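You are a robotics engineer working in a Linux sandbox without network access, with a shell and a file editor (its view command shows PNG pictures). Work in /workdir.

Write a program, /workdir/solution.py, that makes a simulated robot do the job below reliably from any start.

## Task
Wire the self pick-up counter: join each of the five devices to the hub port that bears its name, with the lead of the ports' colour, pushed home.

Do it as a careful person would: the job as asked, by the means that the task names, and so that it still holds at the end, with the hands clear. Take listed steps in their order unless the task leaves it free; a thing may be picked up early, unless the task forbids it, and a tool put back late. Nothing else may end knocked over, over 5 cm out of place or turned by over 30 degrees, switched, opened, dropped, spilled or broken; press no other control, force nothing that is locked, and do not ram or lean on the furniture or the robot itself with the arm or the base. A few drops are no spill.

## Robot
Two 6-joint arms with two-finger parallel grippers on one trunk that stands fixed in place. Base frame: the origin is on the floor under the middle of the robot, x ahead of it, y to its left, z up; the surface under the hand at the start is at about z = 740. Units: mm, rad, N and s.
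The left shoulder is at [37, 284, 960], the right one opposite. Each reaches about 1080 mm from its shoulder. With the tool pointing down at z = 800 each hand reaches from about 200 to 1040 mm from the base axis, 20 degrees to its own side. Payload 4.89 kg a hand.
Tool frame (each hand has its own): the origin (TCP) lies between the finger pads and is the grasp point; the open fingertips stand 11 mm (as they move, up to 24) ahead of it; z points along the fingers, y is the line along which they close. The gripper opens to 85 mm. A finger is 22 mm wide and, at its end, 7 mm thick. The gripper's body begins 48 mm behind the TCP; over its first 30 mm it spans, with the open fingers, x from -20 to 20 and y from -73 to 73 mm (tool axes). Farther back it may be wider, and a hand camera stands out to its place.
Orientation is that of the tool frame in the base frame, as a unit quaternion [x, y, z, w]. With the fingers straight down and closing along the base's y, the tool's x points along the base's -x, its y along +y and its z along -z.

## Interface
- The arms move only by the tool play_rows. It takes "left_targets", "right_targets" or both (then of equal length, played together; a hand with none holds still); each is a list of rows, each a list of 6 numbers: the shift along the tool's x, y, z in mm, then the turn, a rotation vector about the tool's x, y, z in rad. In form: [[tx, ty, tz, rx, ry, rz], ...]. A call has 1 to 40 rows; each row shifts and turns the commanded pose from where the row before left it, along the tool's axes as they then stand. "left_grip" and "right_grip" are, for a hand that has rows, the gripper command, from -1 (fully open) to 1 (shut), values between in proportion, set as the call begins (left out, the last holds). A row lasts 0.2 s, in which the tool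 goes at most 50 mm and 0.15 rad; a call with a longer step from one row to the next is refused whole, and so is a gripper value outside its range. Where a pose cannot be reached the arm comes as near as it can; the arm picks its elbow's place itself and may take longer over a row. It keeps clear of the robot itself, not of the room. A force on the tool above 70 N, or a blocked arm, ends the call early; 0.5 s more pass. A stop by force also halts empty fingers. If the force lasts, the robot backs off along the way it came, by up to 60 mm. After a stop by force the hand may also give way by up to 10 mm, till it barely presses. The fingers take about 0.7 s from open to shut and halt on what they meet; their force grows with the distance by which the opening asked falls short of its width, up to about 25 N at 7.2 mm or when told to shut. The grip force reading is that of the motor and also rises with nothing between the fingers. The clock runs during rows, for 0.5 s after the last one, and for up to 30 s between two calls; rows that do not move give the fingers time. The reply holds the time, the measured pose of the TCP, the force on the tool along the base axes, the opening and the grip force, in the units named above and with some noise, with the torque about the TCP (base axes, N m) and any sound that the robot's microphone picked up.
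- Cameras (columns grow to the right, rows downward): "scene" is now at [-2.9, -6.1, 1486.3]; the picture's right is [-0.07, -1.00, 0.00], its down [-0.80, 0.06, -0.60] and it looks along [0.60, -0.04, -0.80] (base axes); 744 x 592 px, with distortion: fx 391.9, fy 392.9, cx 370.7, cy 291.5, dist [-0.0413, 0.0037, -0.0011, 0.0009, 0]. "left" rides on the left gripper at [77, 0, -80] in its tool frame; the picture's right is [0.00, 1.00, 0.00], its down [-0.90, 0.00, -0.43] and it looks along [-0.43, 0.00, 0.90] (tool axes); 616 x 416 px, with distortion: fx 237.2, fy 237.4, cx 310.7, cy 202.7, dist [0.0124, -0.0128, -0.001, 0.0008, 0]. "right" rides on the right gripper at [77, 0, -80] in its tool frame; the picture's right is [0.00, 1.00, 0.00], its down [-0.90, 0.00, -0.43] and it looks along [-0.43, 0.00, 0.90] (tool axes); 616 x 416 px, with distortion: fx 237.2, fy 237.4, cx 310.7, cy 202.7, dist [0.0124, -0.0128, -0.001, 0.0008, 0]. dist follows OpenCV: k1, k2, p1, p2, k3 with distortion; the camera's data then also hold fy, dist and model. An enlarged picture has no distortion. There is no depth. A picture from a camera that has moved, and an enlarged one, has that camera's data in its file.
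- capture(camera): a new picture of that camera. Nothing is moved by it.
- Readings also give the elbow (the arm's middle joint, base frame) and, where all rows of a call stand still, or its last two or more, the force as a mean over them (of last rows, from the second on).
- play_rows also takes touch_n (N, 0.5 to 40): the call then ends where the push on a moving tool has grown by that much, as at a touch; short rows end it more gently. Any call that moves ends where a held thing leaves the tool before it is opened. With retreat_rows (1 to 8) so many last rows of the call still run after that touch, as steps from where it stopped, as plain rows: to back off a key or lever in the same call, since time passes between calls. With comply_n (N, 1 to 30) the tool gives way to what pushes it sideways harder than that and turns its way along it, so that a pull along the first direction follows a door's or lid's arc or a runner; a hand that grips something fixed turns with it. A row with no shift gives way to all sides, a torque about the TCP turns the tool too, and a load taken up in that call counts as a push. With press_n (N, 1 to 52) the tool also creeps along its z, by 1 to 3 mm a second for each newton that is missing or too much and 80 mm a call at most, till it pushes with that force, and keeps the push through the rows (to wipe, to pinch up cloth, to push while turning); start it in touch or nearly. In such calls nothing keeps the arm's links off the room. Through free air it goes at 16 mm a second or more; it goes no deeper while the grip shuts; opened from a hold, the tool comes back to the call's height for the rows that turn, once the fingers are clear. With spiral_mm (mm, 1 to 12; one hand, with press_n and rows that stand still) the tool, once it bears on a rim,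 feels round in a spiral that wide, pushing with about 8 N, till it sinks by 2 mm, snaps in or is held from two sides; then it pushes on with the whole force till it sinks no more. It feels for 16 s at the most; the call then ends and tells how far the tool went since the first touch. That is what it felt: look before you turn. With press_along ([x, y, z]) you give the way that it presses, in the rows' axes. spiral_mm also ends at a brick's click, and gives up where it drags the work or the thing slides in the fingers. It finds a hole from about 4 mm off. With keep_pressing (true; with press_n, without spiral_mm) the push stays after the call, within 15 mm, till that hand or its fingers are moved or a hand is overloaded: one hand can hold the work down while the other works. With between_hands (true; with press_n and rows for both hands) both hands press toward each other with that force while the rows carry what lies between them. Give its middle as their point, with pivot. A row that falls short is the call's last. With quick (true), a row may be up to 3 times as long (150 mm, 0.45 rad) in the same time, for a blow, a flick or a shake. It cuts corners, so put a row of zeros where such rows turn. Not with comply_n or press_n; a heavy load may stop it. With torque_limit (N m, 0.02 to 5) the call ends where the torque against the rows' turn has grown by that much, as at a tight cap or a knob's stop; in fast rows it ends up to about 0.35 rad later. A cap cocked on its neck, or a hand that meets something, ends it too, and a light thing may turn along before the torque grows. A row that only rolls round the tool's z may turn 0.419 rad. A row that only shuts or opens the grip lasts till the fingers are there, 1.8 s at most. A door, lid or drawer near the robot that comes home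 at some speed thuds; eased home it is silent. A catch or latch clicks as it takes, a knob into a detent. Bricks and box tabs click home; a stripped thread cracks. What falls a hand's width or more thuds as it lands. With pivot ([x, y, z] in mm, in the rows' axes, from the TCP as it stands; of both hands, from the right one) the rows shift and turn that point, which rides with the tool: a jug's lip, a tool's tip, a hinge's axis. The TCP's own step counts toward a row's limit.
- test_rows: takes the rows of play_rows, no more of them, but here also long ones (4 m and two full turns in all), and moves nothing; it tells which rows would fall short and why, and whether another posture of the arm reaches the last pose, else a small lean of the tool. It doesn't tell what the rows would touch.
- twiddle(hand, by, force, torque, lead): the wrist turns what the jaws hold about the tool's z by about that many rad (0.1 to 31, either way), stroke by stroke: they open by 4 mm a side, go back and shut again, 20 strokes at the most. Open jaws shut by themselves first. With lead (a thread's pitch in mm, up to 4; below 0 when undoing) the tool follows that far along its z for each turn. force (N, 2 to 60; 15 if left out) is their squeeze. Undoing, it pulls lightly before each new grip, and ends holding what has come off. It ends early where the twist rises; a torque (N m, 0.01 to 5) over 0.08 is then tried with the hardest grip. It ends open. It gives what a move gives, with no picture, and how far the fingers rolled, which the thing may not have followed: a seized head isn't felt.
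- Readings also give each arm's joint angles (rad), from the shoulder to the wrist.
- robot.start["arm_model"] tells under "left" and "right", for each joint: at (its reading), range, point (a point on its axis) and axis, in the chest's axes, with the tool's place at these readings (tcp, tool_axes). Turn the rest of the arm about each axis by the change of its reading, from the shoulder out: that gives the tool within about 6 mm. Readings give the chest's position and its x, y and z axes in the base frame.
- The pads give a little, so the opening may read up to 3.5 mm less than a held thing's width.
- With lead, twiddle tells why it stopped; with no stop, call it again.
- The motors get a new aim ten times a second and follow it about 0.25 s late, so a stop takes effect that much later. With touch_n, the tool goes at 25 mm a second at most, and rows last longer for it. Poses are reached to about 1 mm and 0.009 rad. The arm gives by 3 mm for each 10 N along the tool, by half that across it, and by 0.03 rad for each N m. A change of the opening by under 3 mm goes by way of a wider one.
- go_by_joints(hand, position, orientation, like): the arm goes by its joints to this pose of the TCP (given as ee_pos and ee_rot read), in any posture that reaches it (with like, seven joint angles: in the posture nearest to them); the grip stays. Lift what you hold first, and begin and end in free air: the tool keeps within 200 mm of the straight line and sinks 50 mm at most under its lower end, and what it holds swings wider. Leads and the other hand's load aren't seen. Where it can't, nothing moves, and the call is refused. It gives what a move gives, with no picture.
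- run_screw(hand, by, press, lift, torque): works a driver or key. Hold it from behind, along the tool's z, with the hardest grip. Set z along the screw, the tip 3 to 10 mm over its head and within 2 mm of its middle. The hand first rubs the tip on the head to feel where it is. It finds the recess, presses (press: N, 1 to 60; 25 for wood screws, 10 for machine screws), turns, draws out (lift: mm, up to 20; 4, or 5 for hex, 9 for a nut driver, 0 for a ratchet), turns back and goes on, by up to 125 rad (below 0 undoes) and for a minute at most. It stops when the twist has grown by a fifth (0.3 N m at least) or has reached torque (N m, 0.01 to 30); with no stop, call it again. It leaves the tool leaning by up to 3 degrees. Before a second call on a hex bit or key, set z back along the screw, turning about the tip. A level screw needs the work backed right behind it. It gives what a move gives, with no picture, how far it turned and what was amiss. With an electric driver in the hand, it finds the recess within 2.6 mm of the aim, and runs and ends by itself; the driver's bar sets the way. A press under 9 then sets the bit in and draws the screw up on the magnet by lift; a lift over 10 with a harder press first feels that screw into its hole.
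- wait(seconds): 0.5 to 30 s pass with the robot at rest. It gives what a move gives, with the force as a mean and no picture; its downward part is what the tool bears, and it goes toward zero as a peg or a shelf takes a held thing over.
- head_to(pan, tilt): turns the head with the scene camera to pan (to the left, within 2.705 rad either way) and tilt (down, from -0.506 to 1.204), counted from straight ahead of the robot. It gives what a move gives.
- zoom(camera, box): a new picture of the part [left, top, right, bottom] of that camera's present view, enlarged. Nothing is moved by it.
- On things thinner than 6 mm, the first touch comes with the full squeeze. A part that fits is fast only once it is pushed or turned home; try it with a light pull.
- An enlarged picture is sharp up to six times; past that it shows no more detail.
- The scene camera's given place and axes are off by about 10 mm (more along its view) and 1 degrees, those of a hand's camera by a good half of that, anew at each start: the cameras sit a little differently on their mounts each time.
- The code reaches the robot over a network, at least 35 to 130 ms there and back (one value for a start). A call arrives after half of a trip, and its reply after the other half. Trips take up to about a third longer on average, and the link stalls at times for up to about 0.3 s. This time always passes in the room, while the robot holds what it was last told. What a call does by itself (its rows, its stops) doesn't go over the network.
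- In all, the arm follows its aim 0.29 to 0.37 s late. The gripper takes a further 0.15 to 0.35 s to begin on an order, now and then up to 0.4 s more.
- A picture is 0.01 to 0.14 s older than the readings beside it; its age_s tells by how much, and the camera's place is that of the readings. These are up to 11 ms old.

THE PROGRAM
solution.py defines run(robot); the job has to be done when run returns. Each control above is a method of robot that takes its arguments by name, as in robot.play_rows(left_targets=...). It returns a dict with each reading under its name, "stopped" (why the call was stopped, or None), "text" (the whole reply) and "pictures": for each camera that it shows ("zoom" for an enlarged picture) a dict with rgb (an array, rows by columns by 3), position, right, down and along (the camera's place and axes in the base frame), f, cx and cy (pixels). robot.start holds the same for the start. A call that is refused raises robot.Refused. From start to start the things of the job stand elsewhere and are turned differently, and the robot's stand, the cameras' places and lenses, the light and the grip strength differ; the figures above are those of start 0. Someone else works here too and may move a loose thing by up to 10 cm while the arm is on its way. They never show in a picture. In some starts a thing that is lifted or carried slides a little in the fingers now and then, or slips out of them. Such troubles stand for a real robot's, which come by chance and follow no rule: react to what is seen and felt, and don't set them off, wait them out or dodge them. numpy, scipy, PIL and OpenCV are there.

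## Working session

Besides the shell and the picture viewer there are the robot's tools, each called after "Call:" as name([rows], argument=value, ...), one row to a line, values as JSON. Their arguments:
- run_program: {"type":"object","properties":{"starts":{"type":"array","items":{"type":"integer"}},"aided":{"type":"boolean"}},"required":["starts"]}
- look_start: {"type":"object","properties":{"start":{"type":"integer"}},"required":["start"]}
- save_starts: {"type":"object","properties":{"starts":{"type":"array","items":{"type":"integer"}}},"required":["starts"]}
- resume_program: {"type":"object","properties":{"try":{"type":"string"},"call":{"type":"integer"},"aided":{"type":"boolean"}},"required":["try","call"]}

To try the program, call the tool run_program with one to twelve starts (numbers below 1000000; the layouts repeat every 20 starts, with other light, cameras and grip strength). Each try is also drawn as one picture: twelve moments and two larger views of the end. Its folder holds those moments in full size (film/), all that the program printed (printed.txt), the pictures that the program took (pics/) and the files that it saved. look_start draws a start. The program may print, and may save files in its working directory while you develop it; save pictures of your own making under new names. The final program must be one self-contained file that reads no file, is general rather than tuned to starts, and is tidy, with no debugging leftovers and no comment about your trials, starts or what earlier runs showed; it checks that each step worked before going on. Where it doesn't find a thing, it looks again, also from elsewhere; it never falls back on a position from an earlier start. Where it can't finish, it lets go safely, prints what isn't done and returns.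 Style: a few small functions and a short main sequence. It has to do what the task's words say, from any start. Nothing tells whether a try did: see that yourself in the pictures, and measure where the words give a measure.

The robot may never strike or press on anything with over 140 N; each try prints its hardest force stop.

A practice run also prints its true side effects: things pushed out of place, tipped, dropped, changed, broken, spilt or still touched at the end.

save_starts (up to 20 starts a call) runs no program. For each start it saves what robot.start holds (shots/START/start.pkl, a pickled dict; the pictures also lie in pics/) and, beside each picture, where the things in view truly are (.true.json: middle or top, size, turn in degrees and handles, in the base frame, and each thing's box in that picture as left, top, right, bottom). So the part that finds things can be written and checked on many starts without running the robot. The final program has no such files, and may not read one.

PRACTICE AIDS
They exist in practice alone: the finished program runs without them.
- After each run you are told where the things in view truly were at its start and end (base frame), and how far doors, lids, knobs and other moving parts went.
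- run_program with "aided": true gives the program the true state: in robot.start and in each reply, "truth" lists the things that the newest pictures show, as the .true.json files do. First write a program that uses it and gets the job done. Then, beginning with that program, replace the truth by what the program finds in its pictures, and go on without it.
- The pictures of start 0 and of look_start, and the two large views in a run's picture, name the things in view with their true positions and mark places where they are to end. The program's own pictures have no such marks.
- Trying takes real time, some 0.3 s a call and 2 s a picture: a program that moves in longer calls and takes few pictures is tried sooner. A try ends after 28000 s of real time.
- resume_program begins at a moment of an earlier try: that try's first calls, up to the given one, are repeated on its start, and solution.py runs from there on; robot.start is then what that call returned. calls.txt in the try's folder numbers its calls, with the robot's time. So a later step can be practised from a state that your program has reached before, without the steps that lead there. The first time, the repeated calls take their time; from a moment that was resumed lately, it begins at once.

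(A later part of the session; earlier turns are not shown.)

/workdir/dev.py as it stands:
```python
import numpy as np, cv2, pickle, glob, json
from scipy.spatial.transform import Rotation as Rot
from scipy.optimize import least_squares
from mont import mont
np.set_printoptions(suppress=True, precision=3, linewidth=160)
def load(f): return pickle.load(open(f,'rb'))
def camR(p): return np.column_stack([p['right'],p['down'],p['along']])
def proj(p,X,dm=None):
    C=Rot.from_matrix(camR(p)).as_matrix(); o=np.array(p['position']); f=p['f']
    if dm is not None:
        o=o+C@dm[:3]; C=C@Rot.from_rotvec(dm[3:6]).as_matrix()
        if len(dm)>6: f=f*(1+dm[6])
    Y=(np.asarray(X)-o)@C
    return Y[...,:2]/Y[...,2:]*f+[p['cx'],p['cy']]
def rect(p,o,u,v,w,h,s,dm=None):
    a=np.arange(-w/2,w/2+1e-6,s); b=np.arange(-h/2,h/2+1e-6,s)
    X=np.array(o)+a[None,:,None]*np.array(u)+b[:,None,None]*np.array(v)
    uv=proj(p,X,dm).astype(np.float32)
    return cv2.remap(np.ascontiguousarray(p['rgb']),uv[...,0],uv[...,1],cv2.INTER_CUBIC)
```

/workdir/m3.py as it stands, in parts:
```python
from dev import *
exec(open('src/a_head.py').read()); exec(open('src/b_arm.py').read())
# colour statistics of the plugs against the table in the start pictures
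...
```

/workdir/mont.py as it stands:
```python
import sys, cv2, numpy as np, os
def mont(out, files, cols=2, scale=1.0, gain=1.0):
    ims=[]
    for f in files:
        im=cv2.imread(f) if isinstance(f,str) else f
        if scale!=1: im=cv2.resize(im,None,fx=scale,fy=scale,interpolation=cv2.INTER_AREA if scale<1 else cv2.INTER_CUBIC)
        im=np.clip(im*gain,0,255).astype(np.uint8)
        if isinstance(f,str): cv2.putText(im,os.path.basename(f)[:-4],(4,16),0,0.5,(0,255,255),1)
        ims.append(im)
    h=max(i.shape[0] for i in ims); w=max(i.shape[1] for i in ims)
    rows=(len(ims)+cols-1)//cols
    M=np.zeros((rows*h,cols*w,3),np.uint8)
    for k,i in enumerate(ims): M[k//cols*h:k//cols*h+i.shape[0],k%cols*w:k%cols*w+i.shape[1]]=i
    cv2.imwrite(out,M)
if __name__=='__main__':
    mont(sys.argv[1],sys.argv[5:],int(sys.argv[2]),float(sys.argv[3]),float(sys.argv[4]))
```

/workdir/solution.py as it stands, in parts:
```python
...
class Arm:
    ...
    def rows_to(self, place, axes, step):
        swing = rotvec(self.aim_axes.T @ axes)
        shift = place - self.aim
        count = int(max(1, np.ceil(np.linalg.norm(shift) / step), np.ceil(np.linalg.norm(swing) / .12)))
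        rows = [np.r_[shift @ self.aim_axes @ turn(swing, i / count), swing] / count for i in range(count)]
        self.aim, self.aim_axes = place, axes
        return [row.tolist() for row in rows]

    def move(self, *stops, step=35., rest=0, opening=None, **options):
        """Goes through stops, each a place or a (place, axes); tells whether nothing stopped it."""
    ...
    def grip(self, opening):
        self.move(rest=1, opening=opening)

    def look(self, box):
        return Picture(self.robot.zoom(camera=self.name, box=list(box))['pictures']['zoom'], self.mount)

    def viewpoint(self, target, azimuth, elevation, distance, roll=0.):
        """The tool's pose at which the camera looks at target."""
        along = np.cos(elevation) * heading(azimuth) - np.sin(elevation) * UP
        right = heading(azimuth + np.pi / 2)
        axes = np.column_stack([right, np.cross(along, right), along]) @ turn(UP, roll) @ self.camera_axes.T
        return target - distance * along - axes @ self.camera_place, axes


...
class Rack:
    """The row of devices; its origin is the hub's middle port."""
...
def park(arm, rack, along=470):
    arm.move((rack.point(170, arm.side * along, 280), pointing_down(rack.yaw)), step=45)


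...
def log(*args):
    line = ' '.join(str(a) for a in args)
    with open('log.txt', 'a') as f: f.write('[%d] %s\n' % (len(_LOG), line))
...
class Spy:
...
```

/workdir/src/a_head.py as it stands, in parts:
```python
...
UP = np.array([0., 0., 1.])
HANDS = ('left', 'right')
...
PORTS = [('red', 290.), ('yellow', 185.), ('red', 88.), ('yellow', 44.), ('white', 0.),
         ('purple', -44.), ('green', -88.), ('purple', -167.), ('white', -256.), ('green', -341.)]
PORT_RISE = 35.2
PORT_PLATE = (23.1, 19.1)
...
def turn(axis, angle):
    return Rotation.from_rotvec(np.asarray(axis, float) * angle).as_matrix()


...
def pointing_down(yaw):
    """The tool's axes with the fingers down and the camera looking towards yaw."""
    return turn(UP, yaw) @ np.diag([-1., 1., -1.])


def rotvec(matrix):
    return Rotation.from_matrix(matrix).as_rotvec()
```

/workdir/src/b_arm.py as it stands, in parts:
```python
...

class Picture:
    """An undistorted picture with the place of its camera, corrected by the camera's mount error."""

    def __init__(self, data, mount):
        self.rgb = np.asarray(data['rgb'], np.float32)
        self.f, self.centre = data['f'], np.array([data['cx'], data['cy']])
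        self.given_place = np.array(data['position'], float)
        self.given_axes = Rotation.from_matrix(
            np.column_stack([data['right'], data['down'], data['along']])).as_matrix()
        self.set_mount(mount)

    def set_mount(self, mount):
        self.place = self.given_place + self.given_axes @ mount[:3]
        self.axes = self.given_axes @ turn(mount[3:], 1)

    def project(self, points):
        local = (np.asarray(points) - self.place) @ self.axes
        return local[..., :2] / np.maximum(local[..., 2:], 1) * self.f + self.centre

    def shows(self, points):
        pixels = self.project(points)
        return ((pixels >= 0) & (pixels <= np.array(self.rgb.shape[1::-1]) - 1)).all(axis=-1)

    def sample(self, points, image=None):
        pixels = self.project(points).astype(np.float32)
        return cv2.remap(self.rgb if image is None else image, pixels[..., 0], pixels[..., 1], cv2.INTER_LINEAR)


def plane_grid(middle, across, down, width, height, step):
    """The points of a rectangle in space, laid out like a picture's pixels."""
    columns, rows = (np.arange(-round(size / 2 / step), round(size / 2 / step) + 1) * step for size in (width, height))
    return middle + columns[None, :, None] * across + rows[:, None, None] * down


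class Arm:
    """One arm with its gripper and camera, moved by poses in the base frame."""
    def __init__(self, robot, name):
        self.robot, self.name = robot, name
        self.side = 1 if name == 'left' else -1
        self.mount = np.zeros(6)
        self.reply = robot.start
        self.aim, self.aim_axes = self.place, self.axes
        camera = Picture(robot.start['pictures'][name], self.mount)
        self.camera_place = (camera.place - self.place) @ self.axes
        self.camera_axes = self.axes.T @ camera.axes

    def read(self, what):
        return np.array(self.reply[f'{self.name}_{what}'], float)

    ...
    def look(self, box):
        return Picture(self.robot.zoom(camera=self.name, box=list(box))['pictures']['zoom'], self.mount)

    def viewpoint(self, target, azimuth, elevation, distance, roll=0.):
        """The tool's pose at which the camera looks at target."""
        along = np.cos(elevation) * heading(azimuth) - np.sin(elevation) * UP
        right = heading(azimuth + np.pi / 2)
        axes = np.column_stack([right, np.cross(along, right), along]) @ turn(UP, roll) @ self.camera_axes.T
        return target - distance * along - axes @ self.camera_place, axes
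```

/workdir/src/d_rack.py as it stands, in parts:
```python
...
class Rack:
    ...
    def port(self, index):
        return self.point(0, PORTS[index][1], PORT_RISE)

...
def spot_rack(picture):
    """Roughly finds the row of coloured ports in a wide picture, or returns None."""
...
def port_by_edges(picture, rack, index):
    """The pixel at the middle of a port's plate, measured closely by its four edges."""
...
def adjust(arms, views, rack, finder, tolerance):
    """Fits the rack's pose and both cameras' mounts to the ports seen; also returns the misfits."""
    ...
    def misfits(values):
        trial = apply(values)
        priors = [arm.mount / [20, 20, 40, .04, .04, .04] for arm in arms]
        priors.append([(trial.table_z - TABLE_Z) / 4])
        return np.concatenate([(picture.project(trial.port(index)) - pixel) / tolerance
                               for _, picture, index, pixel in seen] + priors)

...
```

```bash
cd /workdir; ls runs; cat runs/007_start1/log.txt | cut -c1-220
```

```text
002_start1
003_start0
004_start0
005_start0
006_start0
007_start1
007_start11
007_start4
[3] rough [534.   74.  775.2   0. ]
[25] rack [526.4416  74.0541 775.4638   0.0002] [array([-1.8946, -1.8711,  4.329 , -0.0088,  0.0007,  0.0068]), array([ 7.5158,  0.5849,  7.0424,  0.0099, -0.0017, -0.0082])] good 17 35 [0.26 0.7  1.8 ]
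[29] PLUG yellow 3 right [467.0, -107.0, 746.0] 179.0 90 [15.0, 13.0, 51.0] [740.0, 753.0]
[36]   grasp [ 467.2 -103.8  767.9] 14.7 [-0.5 -0.2  3. ]
[40]   stand [-0.2 -1.3  0.4] 15.3 [ 0.4 -0.3 -0.5]
[41]   near [-16.6   0.2   0.8]
[42]   push [-0.   0.6  0.2] [-2.1  1.4 -0.3] True ['heard: snap']
[50] PLUG yellow 1 left [407.0, 484.0, 652.0] 61.0 14 [15.0, 13.0, 51.0] [625.0, 679.0]
[57]   grasp [409.8 483.5 765.9] 0.0 [-1.2  0.2  0.8]
[61]   stand [ 0.2 -0.6 -0.1] 0.0 [0.5 0.4 0. ]
[62]   near [-15.7   0.7  -1. ]
[63]   push [ 3.7 -0.1 -1.1] [-11.3  -1.2   3.7] False []
[75] PLUG purple 7 right [457.0, -302.0, 745.0] -177.0 90 [17.0, 10.0, 47.0] [740.0, 750.0]
[82]   grasp [ 456.7 -300.1  766.1] 17.2 [-0.4  0.2 -0.1]
[86]   stand [ 0.7 -0.4  0.6] 17.2 [ 0.2 -0.1 -1. ]
[87]   near [-12.9   0.5   0.5]
[88]   push [0.6 1.1 0.3] [-1.6  0.3 -1.4] True ['heard: snap']
[96] PLUG purple 5 left [437.0, 225.0, 745.0] -20.0 90 [17.0, 10.0, 47.0] [740.0, 750.0]
[103]   grasp [436.6 223.2 767.9] 16.6 [0.8 0.6 3.1]
[107]   stand [-0.1  0.5 -1.5] 17.4 [0.1 0.2 0.4]
[108]   near [-11.7   0.1  -0.5]
[109]   push [-4.2  0.8 -0.6] [-2.7  1.1 -1. ] True ['heard: snap']
[111]        play_rows ['heard: pop']
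[121] PLUG purple 5 left [439.0, 230.0, 746.0] -22.0 85 [17.0, 10.0, 47.0] [739.0, 753.0]
[128]   grasp [439.2 229.  767.6] 17.2 [-2.1 -1.   2.8]
[132]   stand [-0.4 -0.   0.1] 17.2 [ 0.   0.9 -0.4]
[133]   near [-11.5  -0.4  -0.1]
[134]   push [-0.8  0.7 -0. ] [-1.6  0.7  0.1] True ['heard: snap']
[142] PLUG yellow 1 left [413.0, 475.0, 732.0] -5.0 68 [15.0, 13.0, 51.0] [715.0, 748.0]
[149]   grasp [412.4 472.2 764.8] 15.2 [-0.4 -0.5 -0.5]
[153]   stand [-0.6  1.3  0.4] 14.4 [0.2 0.  0.4]
[154]   near [-15.9   0.6  -0.2]
[155]        STOP stopped in row 14 (left hand): the held thing left the tool; the commanded pose is now the measured one
[155]   push [-2.7  0.4 -0.5] [ 0.6  0.  -0.3] True []
[167] PLUG green 6 left [331.0, 329.0, 745.0] 1.0 90 [11.0, 11.0, 52.0] [740.0, 751.0]
[174]   grasp [331.6 325.3 767.6] 10.9 [ 0.1 -0.4 -0.3]
[178]   stand [ 0.3 -0.2  0.2] 10.9 [-0.2 -0.7 -0.5]
[179]   near [-17.4  -0.1   0.9]
[180]   push [-0.5  0.7  0.3] [-1.4  3.5 -0.5] True ['heard: snap']
[188] PLUG green 9 right [400.0, -276.0, 745.0] -137.0 90 [11.0, 11.0, 52.0] [740.0, 751.0]
[195]   grasp [ 396.4 -273.4  765.4] 11.4 [0.6 0.9 0.8]
[199]   stand [ 0.5 -1.2 -0.4] 11.4 [ 0.6 -0.1  0.5]
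[200]   near [-17.3  -0.2  -0.3]
[201]   push [ 0.1  0.9 -0.1] [-1.6 -0.4 -0.2] True ['heard: snap']
[209] PLUG white 4 left [277.0, 235.0, 745.0] -1.0 90 [14.0, 10.0, 44.0] [740.0, 750.0]
[216]   grasp [277.1 234.9 765.9] 13.9 [-0.2 -0.2  0.3]
[220]   stand [ 0.6 -0.5 -0.2] 13.9 [0.1 0.  0.1]
[221]   near [-9.1  0.7 -0.8]
[222]   push [-0.3  0.6 -0.6] [-1.8  0.5 -1.5] True ['heard: snap']
[230] PLUG white 8 right [272.0, -301.0, 745.0] -174.0 90 [14.0, 10.0, 44.0] [740.0, 750.0]
[237]   grasp [ 273.7 -316.3  837.2] 0.0 [-0.5 -1.5  0.4]
[241]   stand [-0.9 -1.1 12.2] 0.0 [-0.5 -0.5  0.7]
[242]   near [-9.2 -2.4  8.1]
[243]   push [ 7.2 -0.3  5.3] [-0.2 -0.6  0.4] False []
[255] left to do [0, 1, 2, 8]
```

```bash
cd /workdir; for s in 4 11; do grep -v -e near -e stand runs/007_start$s/log.txt | cut -c1-170; done; python3 mont.py tmp/a.png 2 1 1.3 $(for s in 1 4 11; do ls runs/007_start$s/pics/*zoom.png | tail -1; done) 
```

```text
[3] rough [545.54731938 -16.58027664 775.2         -0.02617994]
[25] rack [525.5796 -24.036  775.1229   0.0018] [array([ 2.1419, -0.7249, -0.2551, -0.0034, -0.0095, -0.0107]), array([ 5.4643, -1.0283, -7.7266, -0.0049,  0.0045, -0.016
[29] PLUG red 2 right [454.0, -258.0, 746.0] -158.0 90 [12.0, 12.0, 48.0] [740.0, 752.0]
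[36]   grasp [ 453.3 -256.9  768. ] 11.9 [ 0.3 -0.2  4.7]
[42]   push [-0.2 -0.9  0. ] [-1.2 -2.  -0.3] True ['heard: snap']
[50] PLUG red 0 left [423.0, 223.0, 751.0] -152.0 99 [12.0, 12.0, 48.0] [740.0, 761.0]
[57]   grasp [421.8 224.  766. ] 11.6 [-0.5 -0.4  0.9]
[63]   push [-8.  -0.1 -2.9] [-10.6   1.7   0.4] True []
[75] PLUG red 0 left [449.0, 245.0, 748.0] -20.0 90 [12.0, 12.0, 48.0] [740.0, 757.0]
[82]   grasp [448.  243.8 765.9] 16.6 [1.  0.1 0. ]
[88]   push [ 0.2 -1.  -1.5] [-0.5  0.1 -4.7] True ['heard: snap']
[96] PLUG purple 7 right [438.0, -380.0, 745.0] 171.0 90 [17.0, 10.0, 47.0] [740.0, 750.0]
[103]   grasp [ 438.  -378.8  766.3] 17.1 [-0.8 -0.5  0. ]
[109]   push [-0.5 -0.4 -0.1] [-0.8 -2.8  0. ] True ['heard: snap']
[117] PLUG purple 5 left [426.0, 146.0, 745.0] 0.0 90 [17.0, 10.0, 47.0] [740.0, 750.0]
[124]   grasp [426.1 144.6 768. ] 16.9 [0.8 0.  7.8]
[130]   push [ 0.9 -0.8  0.2] [-2.5 -0.5 -0.1] True ['heard: snap']
[138] PLUG yellow 1 left [425.0, 295.0, 746.0] -7.0 90 [15.0, 13.0, 51.0] [740.0, 753.0]
[145]   grasp [423.9 292.1 767.3] 15.2 [-0.3  0.5 -0.2]
[151]   push [ 0.8 -0.7  0.1] [-0.6  0.  -1.5] True ['heard: snap']
[159] PLUG yellow 3 right [376.0, -196.0, 746.0] 169.0 90 [15.0, 13.0, 51.0] [740.0, 753.0]
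[166]   grasp [ 376.5 -193.5  766.7] 14.7 [-0.5 -0.1 -0.7]
[172]   push [ 0.2 -0.5 -0.1] [-1.8  1.9  0.6] True ['heard: snap']
[180] PLUG green 6 left [396.0, 155.0, 745.0] -15.0 90 [11.0, 11.0, 52.0] [740.0, 751.0]
[187]        play_rows ['heard: thud']
[187]   grasp [398.9 150.7 774.5] 9.6 [ 2.4  2.1 23.6]
[189]        play_rows ['heard: pop']
[193]   push [ 4.6 -1.  -0.4] [-12.    0.6   1.5] False []
[205] PLUG green 6 left [404.0, 152.0, 745.0] -18.0 90 [11.0, 11.0, 52.0] [740.0, 751.0]
[212]   grasp [403.1 148.5 765.3] 11.4 [0.  0.1 0.3]
[218]   push [-5.4 -0.7 -0.5] [-0.9 -3.1 -1. ] True []
[230] PLUG white 4 left [297.0, 286.0, 745.0] 0.0 90 [14.0, 10.0, 44.0] [740.0, 750.0]
[237]   grasp [296.8 286.9 774.4] 0.0 [-0.3  0.1  0.3]
[243]   push [4.6 0.1 1.1] [-9.5  1.5  1.9] False []
[255] PLUG green 9 right [321.0, -361.0, 745.0] 176.0 90 [11.0, 11.0, 52.0] [740.0, 751.0]
[262]   grasp [ 321.7 -356.6  784. ] 0.0 [ 0.5 -0.7  0. ]
[268]   push [ 5.1 -0.   1.6] [-9.1  0.9  2.7] False []
[280] PLUG white 8 right [296.0, -235.0, 745.0] -179.0 90 [14.0, 10.0, 44.0] [740.0, 750.0]
[287]   grasp [ 295.9 -235.6  767.2] 14.0 [-0.2 -0.4 -0.2]
[293]   push [ 0.5 -0.5 -0.2] [-1.6  0.4 -0.3] True ['heard: snap']
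[301] PLUG white 4 left [299.0, 144.0, 745.0] 8.0 90 [14.0, 10.0, 44.0] [740.0, 750.0]
[308]   grasp [299.3 145.1 765.8] 14.1 [0.1 1.1 0.5]
[314]   push [ 1.1 -0.7 -0.3] [-17.8   0.2   2.5] False ['heard: snap']
[322] left to do [6, 9]
[3] rough [525.55417288 -16.05673767 775.2         -0.02617994]
[25] rack [526.9669 -25.0378 775.1437   0.0017] [array([ 1.1214, -4.5099,  1.6681, -0.0074, -0.0038, -0.008 ]), array([ 5.9753,  4.2122, -9.1141,  0.0047,  0.0042, -0.009
[29] PLUG purple 7 right [433.0, -363.0, 745.0] -177.0 90 [17.0, 10.0, 47.0] [740.0, 750.0]
[36]   grasp [ 433.  -361.   765.2] 17.2 [ 0.  -0.5 -0.5]
[42]   push [-0.7 -0.2 -0.5] [-2.2  0.2  0.1] True ['heard: snap']
[50] PLUG purple 5 left [412.0, 147.0, 745.0] -5.0 90 [17.0, 10.0, 47.0] [740.0, 750.0]
[57]   grasp [410.5 146.3 768.1] 17.1 [-1.3 -0.2  6.5]
[63]   push [-1.1  0.1 -0.2] [-1.5 -0.2 -1.8] True ['heard: snap']
[71] PLUG green 6 left [405.0, 187.0, 745.0] -8.0 90 [11.0, 11.0, 52.0] [740.0, 751.0]
[78]   grasp [404.3 184.  766.6] 10.7 [-0.4 -0.3  0.1]
[84]   push [-1.8 -0.   0.8] [-0.4 -0.5  0. ] True ['heard: snap']
[92] PLUG green 9 right [311.0, -358.0, 745.0] -169.0 90 [11.0, 11.0, 52.0] [740.0, 751.0]
[99]   grasp [ 312.5 -359.5  808.6] 0.3 [-0.4 -0.2 -0.5]
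[105]   push [ 7.1 -1.6  3. ] [ 0.3 -0.1  0.6] False []
[117] PLUG red 0 left [422.0, 305.0, 746.0] 7.0 90 [12.0, 12.0, 48.0] [740.0, 752.0]
[124]   grasp [422.1 304.3 766.4] 11.9 [ 0.9 -0.5  0.7]
[130]   push [-1.1 -0.2 -0.2] [-1.2  0.6 -0.2] True ['heard: snap']
[138] PLUG yellow 3 right [376.0, -262.0, 746.0] -173.0 90 [15.0, 13.0, 51.0] [740.0, 753.0]
[145]   grasp [ 375.4 -258.9  768.1] 15.2 [-0.2  0.4  0.1]
[151]   push [-0.8 -0.2 -0.1] [-2.1  0.4 -0.3] True ['heard: snap']
[159] PLUG yellow 1 left [330.0, 242.0, 746.0] -22.0 90 [15.0, 13.0, 51.0] [740.0, 753.0]
[166]   grasp [329.9 238.8 766. ] 14.7 [-0.7  0.5  0.3]
[172]   push [-0.6 -0.4  0. ] [-1.   0.6  0.3] True ['heard: snap']
[180] PLUG white 4 left [274.0, 263.0, 745.0] 2.0 90 [14.0, 10.0, 44.0] [740.0, 750.0]
[187]   grasp [272.8 267.2 804.6] 0.3 [-0.1  0.1  0.6]
[193]   push [8.2 1.1 4.2] [ 0.6 -0.2 -0.1] False []
[205] PLUG white 8 right [288.0, -257.0, 745.0] -175.0 90 [14.0, 10.0, 44.0] [740.0, 750.0]
[212]   grasp [ 288.6 -257.9  767.7] 14.1 [ 0.5 -0.7  6.9]
[218]   push [-1.1  0.5 -0.3] [-1.6  0.8 -1. ] True ['heard: snap']
[226] PLUG white 4 left [278.0, 136.0, 745.0] 11.0 90 [14.0, 10.0, 44.0] [740.0, 750.0]
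[233]   grasp [278.1 137.3 766. ] 14.0 [-0.5  0.1  0.3]
[239]   push [-0.4  0.2 -0.1] [-1.4  0.5  0.4] True ['heard: snap']
[247] left to do [2, 9]
```

View /workdir/tmp/a.png

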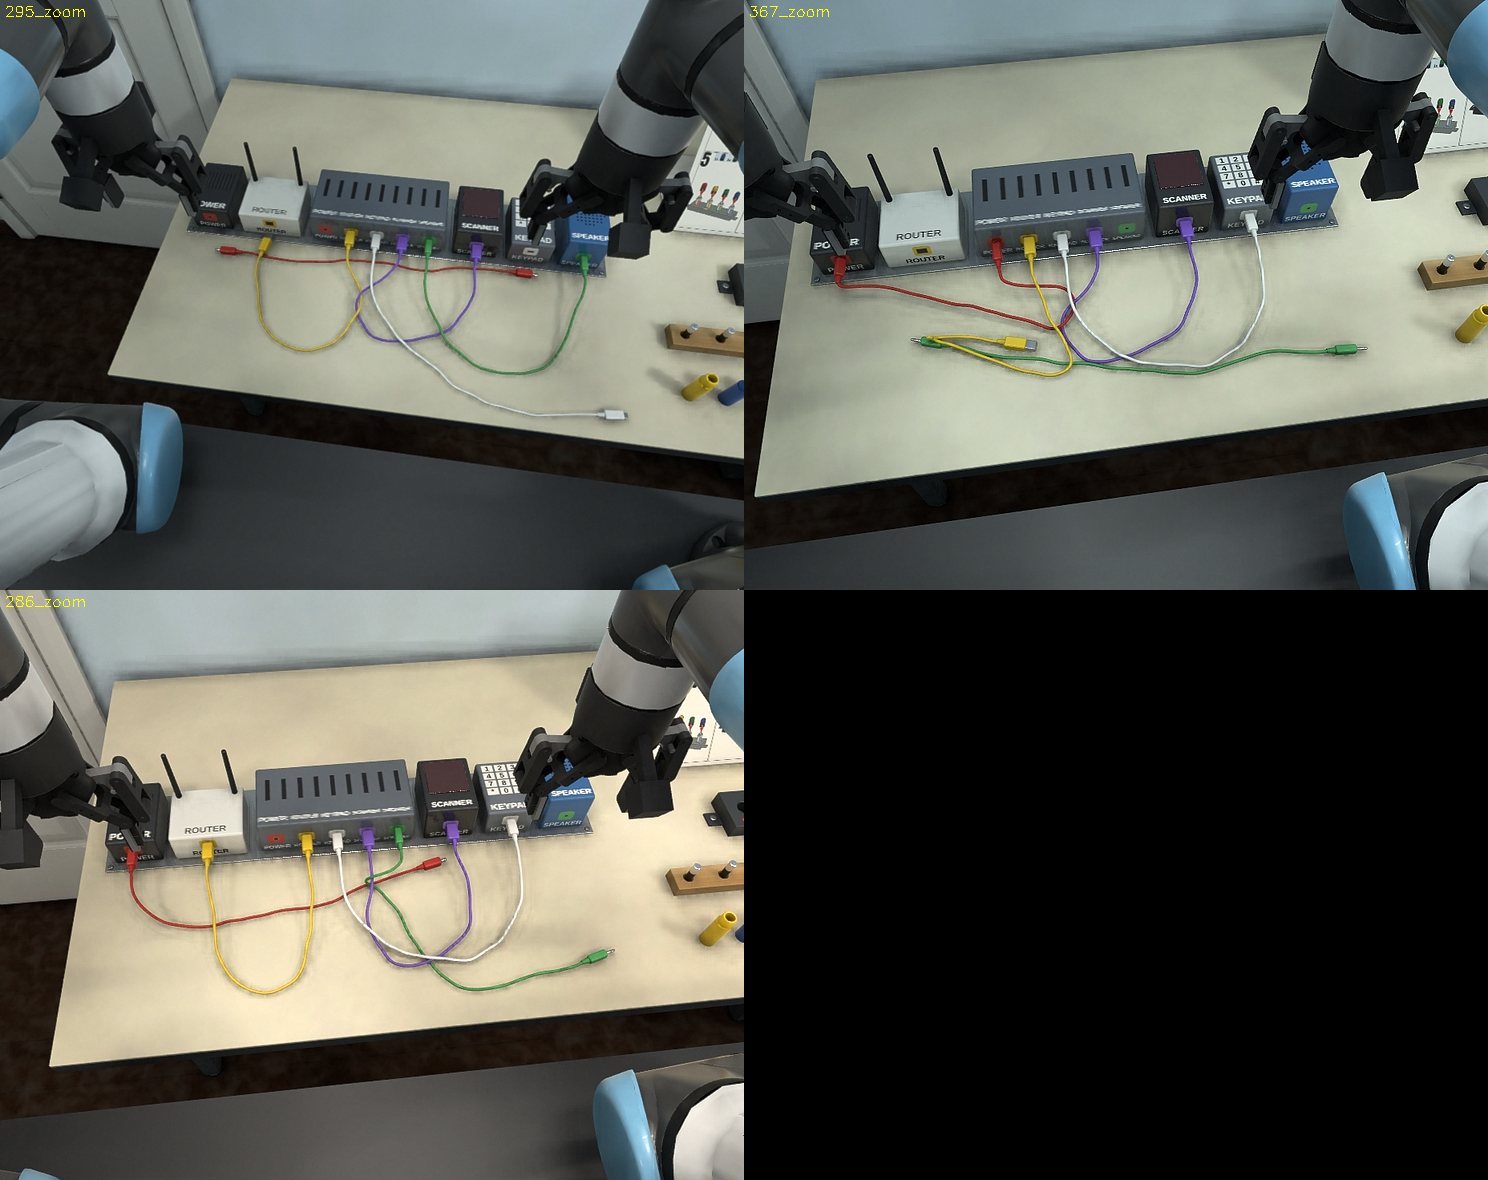

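```bash
cd /workdir; cat >> dev.py <<'EOF'
def calls(run):
    out=[None]
    with open(f'runs/{run}/calls.pkl','rb') as f:
        while True:
            try: out.append(pickle.load(f))
            except EOFError: return out
EOF
python3 -c "
from dev import *
C=calls('007_start1')
for i in (233,235):
    print(C[i][0],[l for l in C[i][2]['text'].split('\n') if not l.startswith(('left_','chest','head'))])
print(C[155][2]['text'][:200]); print(C[42][2]['text'][:230])
# camera place against the reading
for i in range(4,120):
    if C[i][0]=='zoom' and C[i][1]['camera']=='left' and i%2:
        r=C[i-1][2]; p=C[i][2]['pictures']['zoom']; R=Rot.from_quat(r['left_ee_rot']).as_matrix()
        print(i,r['left_ee_pos'],R.T@(p['position']-np.array(r['left_ee_pos'])),(R.T@p['along']).round(4),(R.T@p['right']).round(4))
ims=[]
for run,ks in (('007_start4',(48,49,54,57,185,190,186,147)),('007_start1',(48,147,154,156))):
    C=calls(run)
    for k in ks:
        while C[k][0]!='zoom': k-=1
        im=np.array(C[k][2]['pictures']['zoom']['rgb'])[...,::-1].copy(); cv2.putText(im,f'{run} {k}',(5,20),0,.7,(0,255,255),2); ims.append(im)
mont('tmp/a.png',ims,3,.8,1.2)
"
```

```text
zoom ['3.01 times; it has an f, cx and cy of its own']
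play_rows ['clock: 384.3', 'right_ee_pos: [273.7, -316.4, 837.2]', 'right_ee_rot: [0.667, 0.745, 0.0, -0.001]', 'right_force: [0.6, 0.2, -0.8]', 'right_wrist_torque: [0.0, 0.04, 0.0]', 'right_opening: 23.5', 'right_grip_force: 0.1', 'right_joint angles: [-0.15, -0.494, 0.0, 2.772, 2.276, 1.569, 1.309]', 'right_elbow: [-139.1, -383.3, 1331.8]', "right hand out of reach, approached as far as the arm can: row 1 (row 1: the arm would meet the robot's body; short by 8.0 mm and 0.0 rad)", "right joints allow a turn about the tool's z of: [1.745, -4.363]"]
clock: 260.6
left_ee_pos: [508.4, 259.5, 793.0]
left_ee_rot: [-0.002, 1.0, -0.002, -0.001]
left_force: [0.6, 0.0, -0.3]
left_wrist_torque: [0.01, 0.02, 0.01]
left_opening: 0.2
left_grip_force: 22.2
le
clock: 70.7
left_ee_pos: [357.3, 544.7, 1021.2]
left_ee_rot: [-0.001, 1.0, 0.0, -0.003]
left_force: [1.2, 0.0, -1.2]
left_wrist_torque: [0.0, 0.06, -0.01]
left_opening: 85.4
left_grip_force: 0.0
left_joint angles: [-0.822, -0.464,
5 [476.7, 299.0, 863.0] [ 76.269  -0.212 -80.211] [-0.43  -0.002  0.903] [-0.001  1.     0.001]
7 [465.6, 165.0, 852.2] [ 76.296  -0.539 -79.924] [-0.431 -0.001  0.902] [-0.  1.  0.]
9 [467.4, 87.3, 855.0] [ 76.463   0.003 -80.122] [-0.43  -0.     0.903] [-0.001  1.    -0.   ]
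11 [458.3, 14.8, 843.5] [ 76.061  -0.162 -79.66 ] [-0.431  0.     0.902] [-0.001  1.    -0.001]
13 [486.7, 165.5, 867.8] [ 76.403  -0.497 -80.054] [-0.43  -0.001  0.903] [-0.001  1.     0.001]
27 [355.8, 313.4, 1020.1] [ 76.482   0.034 -79.944] [-0.432 -0.004  0.902] [-0.002  1.     0.004]
53 [396.1, 489.4, 836.1] [ 77.553  -0.146 -80.136] [-0.429  0.     0.903] [ 0.  1. -0.]
61 [486.4, 258.4, 794.5] [ 76.659  -0.428 -80.649] [-0.431 -0.002  0.902] [-0.     1.     0.002]
73 [356.4, 315.2, 1020.4] [ 76.079  -0.192 -80.205] [-0.43  -0.002  0.903] [-0.002  1.     0.001]
99 [442.5, 239.1, 835.7] [ 76.989  -0.494 -80.236] [-0.431 -0.001  0.902] [-0.003  1.    -0.   ]
107 [489.0, 30.5, 796.6] [ 76.222  -0.13  -80.397] [-0.43  -0.001  0.903] [-0.001  1.     0.001]
119 [356.5, 315.3, 1020.6] [ 76.238  -0.605 -80.053] [-0.431 -0.001  0.902] [-0.001  1.     0.   ]
```

View /workdir/tmp/a.png

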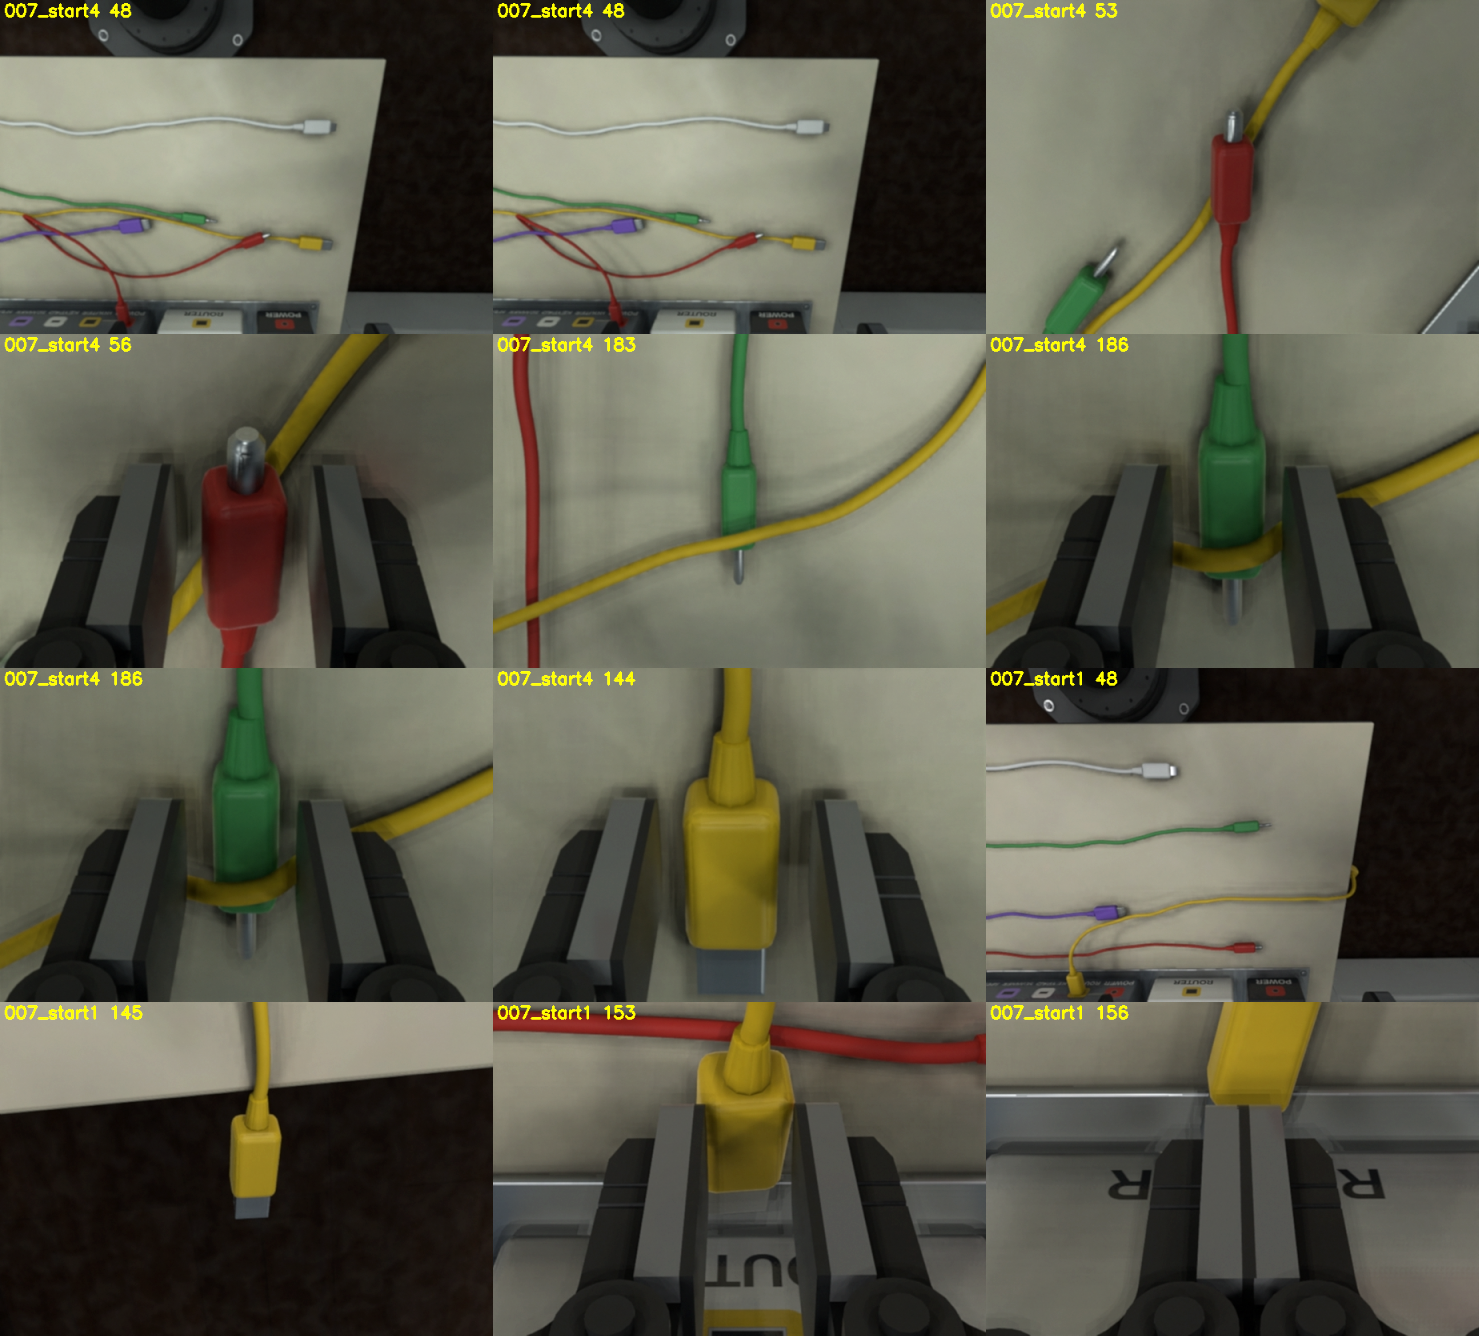

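```bash
cd /workdir; python3 - <<'EOF'
import re
s=open('src/b_arm.py').read()
a=s.index('class Picture:'); b=s.index('    def project(')
s=s[:a]+'''class Picture:
    """An undistorted picture and its camera, which rides on a carrier (place, axes) at a mount."""

    def __init__(self, data, carrier, mount):
        self.rgb = np.asarray(data['rgb'], np.float32)
        self.f, self.centre = data['f'], np.array([data['cx'], data['cy']])
        self.carrier = carrier
        self.set_mount(mount)

    def set_mount(self, mount):
        place, axes = self.carrier
        self.place, self.axes = place + axes @ mount[:3], axes @ turn(mount[3:], 1)

'''+s[b:]
s=s.replace('''def plane_grid(''','''def given_mount(data, place, axes):
    """The camera's pose as its picture gives it, as a shift and a turn in a carrier's axes."""
    camera_axes = np.column_stack([data['right'], data['down'], data['along']])
    return np.r_[(data['position'] - place) @ axes, rotvec(axes.T @ camera_axes)]


def plane_grid(''')
s=s.replace('''        self.mount = np.zeros(6)
''','').replace('''        camera = Picture(robot.start['pictures'][name], self.mount)
        self.camera_place = (camera.place - self.place) @ self.axes
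        self.camera_axes = self.axes.T @ camera.axes
''','''        self.mount = self.given_mount = given_mount(robot.start['pictures'][name], self.place, self.axes)
''').replace('''        return Picture(self.robot.zoom(camera=self.name, box=list(box))['pictures']['zoom'], self.mount)
''','''        data = self.robot.zoom(camera=self.name, box=list(box))['pictures']['zoom']
        return Picture(data, (self.place, self.axes), self.mount)
''').replace('''turn(UP, roll) @ self.camera_axes.T
        return target - distance * along - axes @ self.camera_place, axes''','''turn(UP, roll) @ turn(self.mount[3:], -1)
        return target - distance * along - axes @ self.mount[:3], axes''')
open('src/b_arm.py','w').write(s)
s=open('src/d_rack.py').read()
s=s.replace("priors = [arm.mount / [20, 20, 40, .04, .04, .04] for arm in arms]","priors = [(arm.mount - arm.given_mount) / [30, 30, 30, .04, .04, .04] for arm in arms]")
open('src/d_rack.py','w').write(s)
EOF
cat >> dev.py <<'EOF'
def source(*names):
    return ''.join(open(f'/workdir/src/{n}.py').read() for n in names)
class Fake:
    def __init__(s,start): s.start=start
def start_of(run):
    n=int(run.split('start')[1]); 
    return load(f'shots/{n%20}/start.pkl')
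EOF
cat > t2.py <<'EOF'
from dev import *
exec(source('a_head','b_arm','c_colour','d_rack')); log=print
for run in ('007_start1','007_start4','007_start11'):
    C=calls(run); robot=Fake(start_of(run))
    arms=[Arm(robot,h) for h in HANDS]
    d=C[3][2]['pictures']['zoom']; O=(np.zeros(3),np.eye(3))
    rack=spot_rack(Picture(d,O,given_mount(d,*O)))
    views=[]
    for i in range(4,26):
        if C[i][0]=='zoom':
            arm=arms[HANDS.index(C[i][1]['camera'])]; arm.reply=C[i-1][2]
            views.append((arm,Picture(C[i][2]['pictures']['zoom'],(arm.place,arm.axes),arm.mount)))
    for finder, tolerance in ((port_by_colour, 3), (port_by_colour, 3), (port_by_edges, 1), (port_by_edges, .5)):
        rack, misfits = adjust(arms, views, rack, finder, tolerance)
        print(rack.pose,len(misfits),np.percentile([m[2] for m in misfits], [50, 90, 100]).round(2))
    print([a.mount.round(4).tolist() for a in arms])
    pickle.dump((rack.pose,[a.mount for a in arms]),open(f'runs/{run}/calib.pkl','wb'))
    E=[[] for _ in PORTS]
    for arm,p in views:
        for j in range(10):
            px=port_by_edges(p,rack,j)
            if px is not None:
                ray=p.axes@np.r_[(px-p.centre)/p.f,1]; X=p.place+ray*((rack.origin-p.place)@rack.inward)/(ray@rack.inward)
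                E[j].append((X-rack.port(j))[1:])
    print([ (len(e),np.median(e,0).round(2).tolist()) for e in E])
EOF
python3 t2.py
```

```text
[525.947  74.672 774.813   0.001] 30 [0.76 1.   1.55]
[526.016  74.687 774.743   0.001] 28 [0.14 0.89 1.47]
[526.039  74.768 774.736   0.001] 35 [0.34 0.56 0.8 ]
[526.048  74.724 774.667   0.001] 35 [0.32 0.59 0.88]
[[75.4949, -1.6495, -74.9839, -0.3531, -0.3497, 1.5487], [72.7039, 8.1589, -73.4662, -0.3307, -0.3454, 1.5386]]
[(1, [0.06, 0.11]), (1, [0.1, 0.17]), (4, [-0.05, -0.07]), (5, [-0.09, 0.01]), (6, [0.03, 0.03]), (7, [0.02, 0.06]), (5, [-0.02, 0.06]), (4, [-0.19, 0.06]), (1, [0.09, 0.27]), (1, [0.17, 0.1])]
[526.779 -24.928 774.929  -0.002] 30 [ 0.86  2.86 14.51]
[525.893 -25.118 775.136   0.001] 31 [0.63 1.03 1.4 ]
[525.963 -25.137 774.933   0.   ] 38 [0.18 0.36 0.48]
[525.965 -25.126 774.921   0.   ] 38 [0.17 0.38 0.52]
[[77.5636, 2.0655, -79.9171, -0.3404, -0.3606, 1.5367], [81.3141, 5.0803, -86.0482, -0.3568, -0.3514, 1.5271]]
[(1, [0.08, 0.11]), (3, [-0.09, 0.09]), (5, [0.04, -0.05]), (5, [0.04, -0.04]), (6, [-0.05, -0.01]), (7, [-0.05, 0.02]), (5, [-0.02, 0.06]), (4, [0.04, 0.02]), (1, [0.03, 0.11]), (1, [0.07, -0.11])]
[525.615 -24.868 775.35    0.003] 30 [0.67 0.99 1.25]
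[525.684 -25.071 775.175   0.001] 27 [0.3  0.69 1.37]
[525.873 -24.991 775.13    0.001] 36 [0.24 0.45 0.76]
[525.894 -24.981 775.117   0.001] 36 [0.24 0.47 0.77]
[[81.2278, 1.9382, -76.3486, -0.3511, -0.3631, 1.533], [76.8769, 5.7205, -90.0673, -0.3461, -0.3441, 1.5323]]
[(1, [-0.23, -0.14]), (1, [-0.4, -0.22]), (5, [-0.0, -0.02]), (6, [-0.01, -0.01]), (6, [0.0, 0.09]), (6, [0.06, -0.01]), (5, [0.03, -0.06]), (4, [-0.05, -0.04]), (1, [0.26, -0.0]), (1, [0.15, 0.02])]
```

```bash
cd /workdir; sed -i 's/PORT_RISE = 35.2/PORT_RISE = 35./' src/a_head.py; cat > src/x_exp.py <<'EOF'
def show(arm, *cols):
    arm.look((126, 10, 496, 260))
    for t in arm.robot.last['truth']:
        if t['name'].split()[0] in cols and 'plug' in t['name']: log('    ', t['name'], t['centre'], t['yaw'], t['tilt'], t['foot_top_z'])
def run(robot):
    robot = Spy(robot)
    robot.start = dict(robot.start, pictures={h: robot.capture(camera=h)['pictures'][h] for h in HANDS})
    arms = L, R = [Arm(robot, name) for name in HANDS]
    pose, mounts = _pickle.load(open('/workdir/runs/007_start1/calib.pkl', 'rb'))
    rack = Rack(pose); L.mount, R.mount = mounts
    for p in ([272, -301, 766], [450, 300, 766], [600, 600, 766]):
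        aim = R.aim, R.aim_axes
        rows = R.rows_to(np.array(p, float), pointing_down(-1.57), 45); R.aim, R.aim_axes = aim
        r = robot.test_rows(right_targets=rows); log(list(r.keys()), r['text'])
    r = robot.test_rows(right_targets=[[0, 300, 200, 0, 0, 1.]]); log(list(r.keys()), r['text'])
    # outline
    L.move((np.array([480, 150, 900.]), pointing_down(np.pi / 2)), opening=24)
    R.move(R.viewpoint(np.array([480, 150, 930.]), np.pi / 2, 0.25, 330), rest=2)
    R.look((208, 100, 413, 270))
    L.move((np.array([480, 150, 900.]), pointing_down(0)), rest=2)
    R.look((208, 100, 413, 270))
    park(L, rack)
    park(R, rack, 240); show(R, 'red', 'yellow')
    # drag
    R.move((np.array([498, -176, 800.]), pointing_down(0)), opening=0, rest=3)
    R.move(np.array([498, -176, 782.]), step=10)
    R.move(np.array([498, -176, 765.]), step=1.5, touch_n=4)
    log('touch', R.place, R.read('force'))
    R.move(R.place - [18, 0, 0], step=4, press_n=5)
    log('dragged', R.place, R.read('force'))
    show(R, 'red', 'yellow')
    R.move(R.place - [22, 0, 0], step=4, press_n=5)
    log('dragged', R.place, R.read('force'))
    R.aim = R.place
    R.move(R.place + [0, 0, 60], opening=0)
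    R.grip(85)
    show(R, 'red', 'yellow')
    # high carry
    p = np.array([467, -104, 766.5]); A = pointing_down(-np.pi / 2)
    R.move((p + 40 * UP, A), opening=25); R.move(p, step=8); R.grip(0)
    R.move(p + [0, 15, 80], p + [0, 50, 150], (p + [10, 130, 170], pointing_down(-.3)), (np.array([480, 119, 900]), pointing_down(0)), np.array([480, 119, 800]), step=25)
    show(L, 'red', 'yellow')
    robot.zoom(camera='scene', box=[150, 110, 594, 463])
EOF
cat > build.sh <<'EOF'
#!/bin/bash
cd /workdir; for n in "$@"; do cat src/$n.py; done > solution.py
EOF
chmod +x build.sh; ./build.sh a_head b_arm c_colour d_rack x_exp z_dev
```

```text
(no output)
```

Call:
resume_program(try="007_start1", call=25, aided=true)

```text
start 1: the program ran to its end; ended at 86 s after 29 calls; force stops 0; side effects: counter yellow lead b is still touched; picture: runs/008_start1/film.png
truly, at the start (base frame, mm): red lead middle [489.0, 75.0, 743.0]; red plug middle [480.0, 327.0, 746.0], turned 1.0 degrees; red plug middle [501.0, -177.0, 746.0], turned 178.0 degrees; purple lead middle [443.0, -72.0, 742.0]; purple plug middle [431.0, 160.0, 745.0], turned 4.0 degrees; purple plug middle [457.0, -303.0, 745.0], turned -177.0 degrees; yellow lead middle [451.0, 135.0, 743.0]; yellow plug middle [419.0, 376.0, 746.0], turned 7.0 degrees; yellow plug middle [467.0, -107.0, 746.0], turned 179.0 degrees; green lead middle [352.0, 66.0, 742.0]; green plug middle [331.0, 329.0, 745.0], turned 4.0 degrees; green plug middle [371.0, -197.0, 745.0], turned -176.0 degrees; white lead middle [273.0, -25.0, 742.0]; white plug middle [277.0, 235.0, 745.0], turned -1.0 degrees; white plug middle [271.0, -285.0, 745.0], turned 179.0 degrees
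truly, at the end (base frame, mm): red lead middle [486.0, 75.0, 743.0]; red plug middle [480.0, 327.0, 746.0], turned 1.0 degrees; red plug middle [484.0, -177.0, 746.0], turned 177.0 degrees; purple lead middle [445.0, -72.0, 742.0]; purple plug middle [431.0, 160.0, 745.0], turned 4.0 degrees; yellow lead middle [420.0, 177.0, 755.0]; yellow plug middle [404.0, 374.0, 746.0], turned -162.0 degrees; yellow plug middle [484.0, 119.0, 778.0], turned -91.0 degrees; green lead middle [352.0, 66.0, 742.0]; green plug middle [331.0, 329.0, 745.0], turned 4.0 degrees; green plug middle [371.0, -197.0, 745.0], turned -176.0 degrees; white lead middle [273.0, -25.0, 742.0]; white plug middle [277.0, 235.0, 745.0], turned -1.0 degrees; white plug middle [271.0, -285.0, 745.0], turned 179.0 degrees
```

```bash
cd /workdir; cat runs/008_start1/log.txt; cd runs/008_start1/pics; python3 /workdir/mont.py /workdir/tmp/a.png 3 .8 1.3 $(ls *zoom.png | tail -7)
```

```text
[3] ['stopped', 'text', 'right hand would fall short', 'truth', 'pictures'] right hand would fall short: row 12, 13, 14 (row 12: the arm would meet the robot's body; short by 20.0 mm and 0.105 rad; another posture of the arm reaches the last pose)
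[4] ['stopped', 'text', 'every row is in reach', 'truth', 'pictures'] every row is in reach
[5] ['stopped', 'text', 'right hand would fall short', 'truth', 'pictures'] right hand would fall short: row 19, 20, 21, 22, 23, 24 (row 19: joint 3 at its end (1 is at the shoulder); short by 28.0 mm and 0.035 rad; no clear posture reaches the last pose from here)
[6] ['stopped', 'text', 'every row is in reach', 'truth', 'pictures'] every row is in reach
[14]      red plug [480.0, 327.0, 746.0] 1.0 90 [740.0, 752.0]
[14]      red plug [501.0, -177.0, 746.0] 178.0 90 [740.0, 752.0]
[14]      yellow plug [419.0, 376.0, 746.0] 7.0 90 [740.0, 753.0]
[14]      yellow plug [467.0, -107.0, 746.0] 179.0 90 [740.0, 753.0]
[17] touch [ 496.8 -176.1  775.7] [ 0.8  0.1 -0.1]
[18] dragged [ 480.2 -175.7  775.8] [1.9 0.3 4.2]
[19]      red plug [480.0, 327.0, 746.0] 1.0 90 [740.0, 752.0]
[19]      red plug [489.0, -176.0, 746.0] 177.0 90 [740.0, 752.0]
[19]      yellow plug [419.0, 376.0, 746.0] 7.0 90 [740.0, 753.0]
[19]      yellow plug [467.0, -107.0, 746.0] 179.0 90 [740.0, 753.0]
[20] dragged [ 458.3 -175.6  774.4] [ 1.4  0.2 -0.4]
[23]      red plug [480.0, 327.0, 746.0] 1.0 90 [740.0, 752.0]
[23]      red plug [484.0, -177.0, 746.0] 177.0 90 [740.0, 752.0]
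[23]      yellow plug [419.0, 376.0, 746.0] 7.0 90 [740.0, 753.0]
[23]      yellow plug [467.0, -107.0, 746.0] 179.0 90 [740.0, 753.0]
[28]      red plug [480.0, 327.0, 746.0] 1.0 90 [740.0, 752.0]
[28]      red plug [484.0, -177.0, 746.0] 177.0 90 [740.0, 752.0]
[28]      yellow plug [404.0, 374.0, 746.0] -162.0 90 [740.0, 753.0]
[28]      yellow plug [484.0, 119.0, 778.0] -91.0 91 [771.0, 785.0]
```

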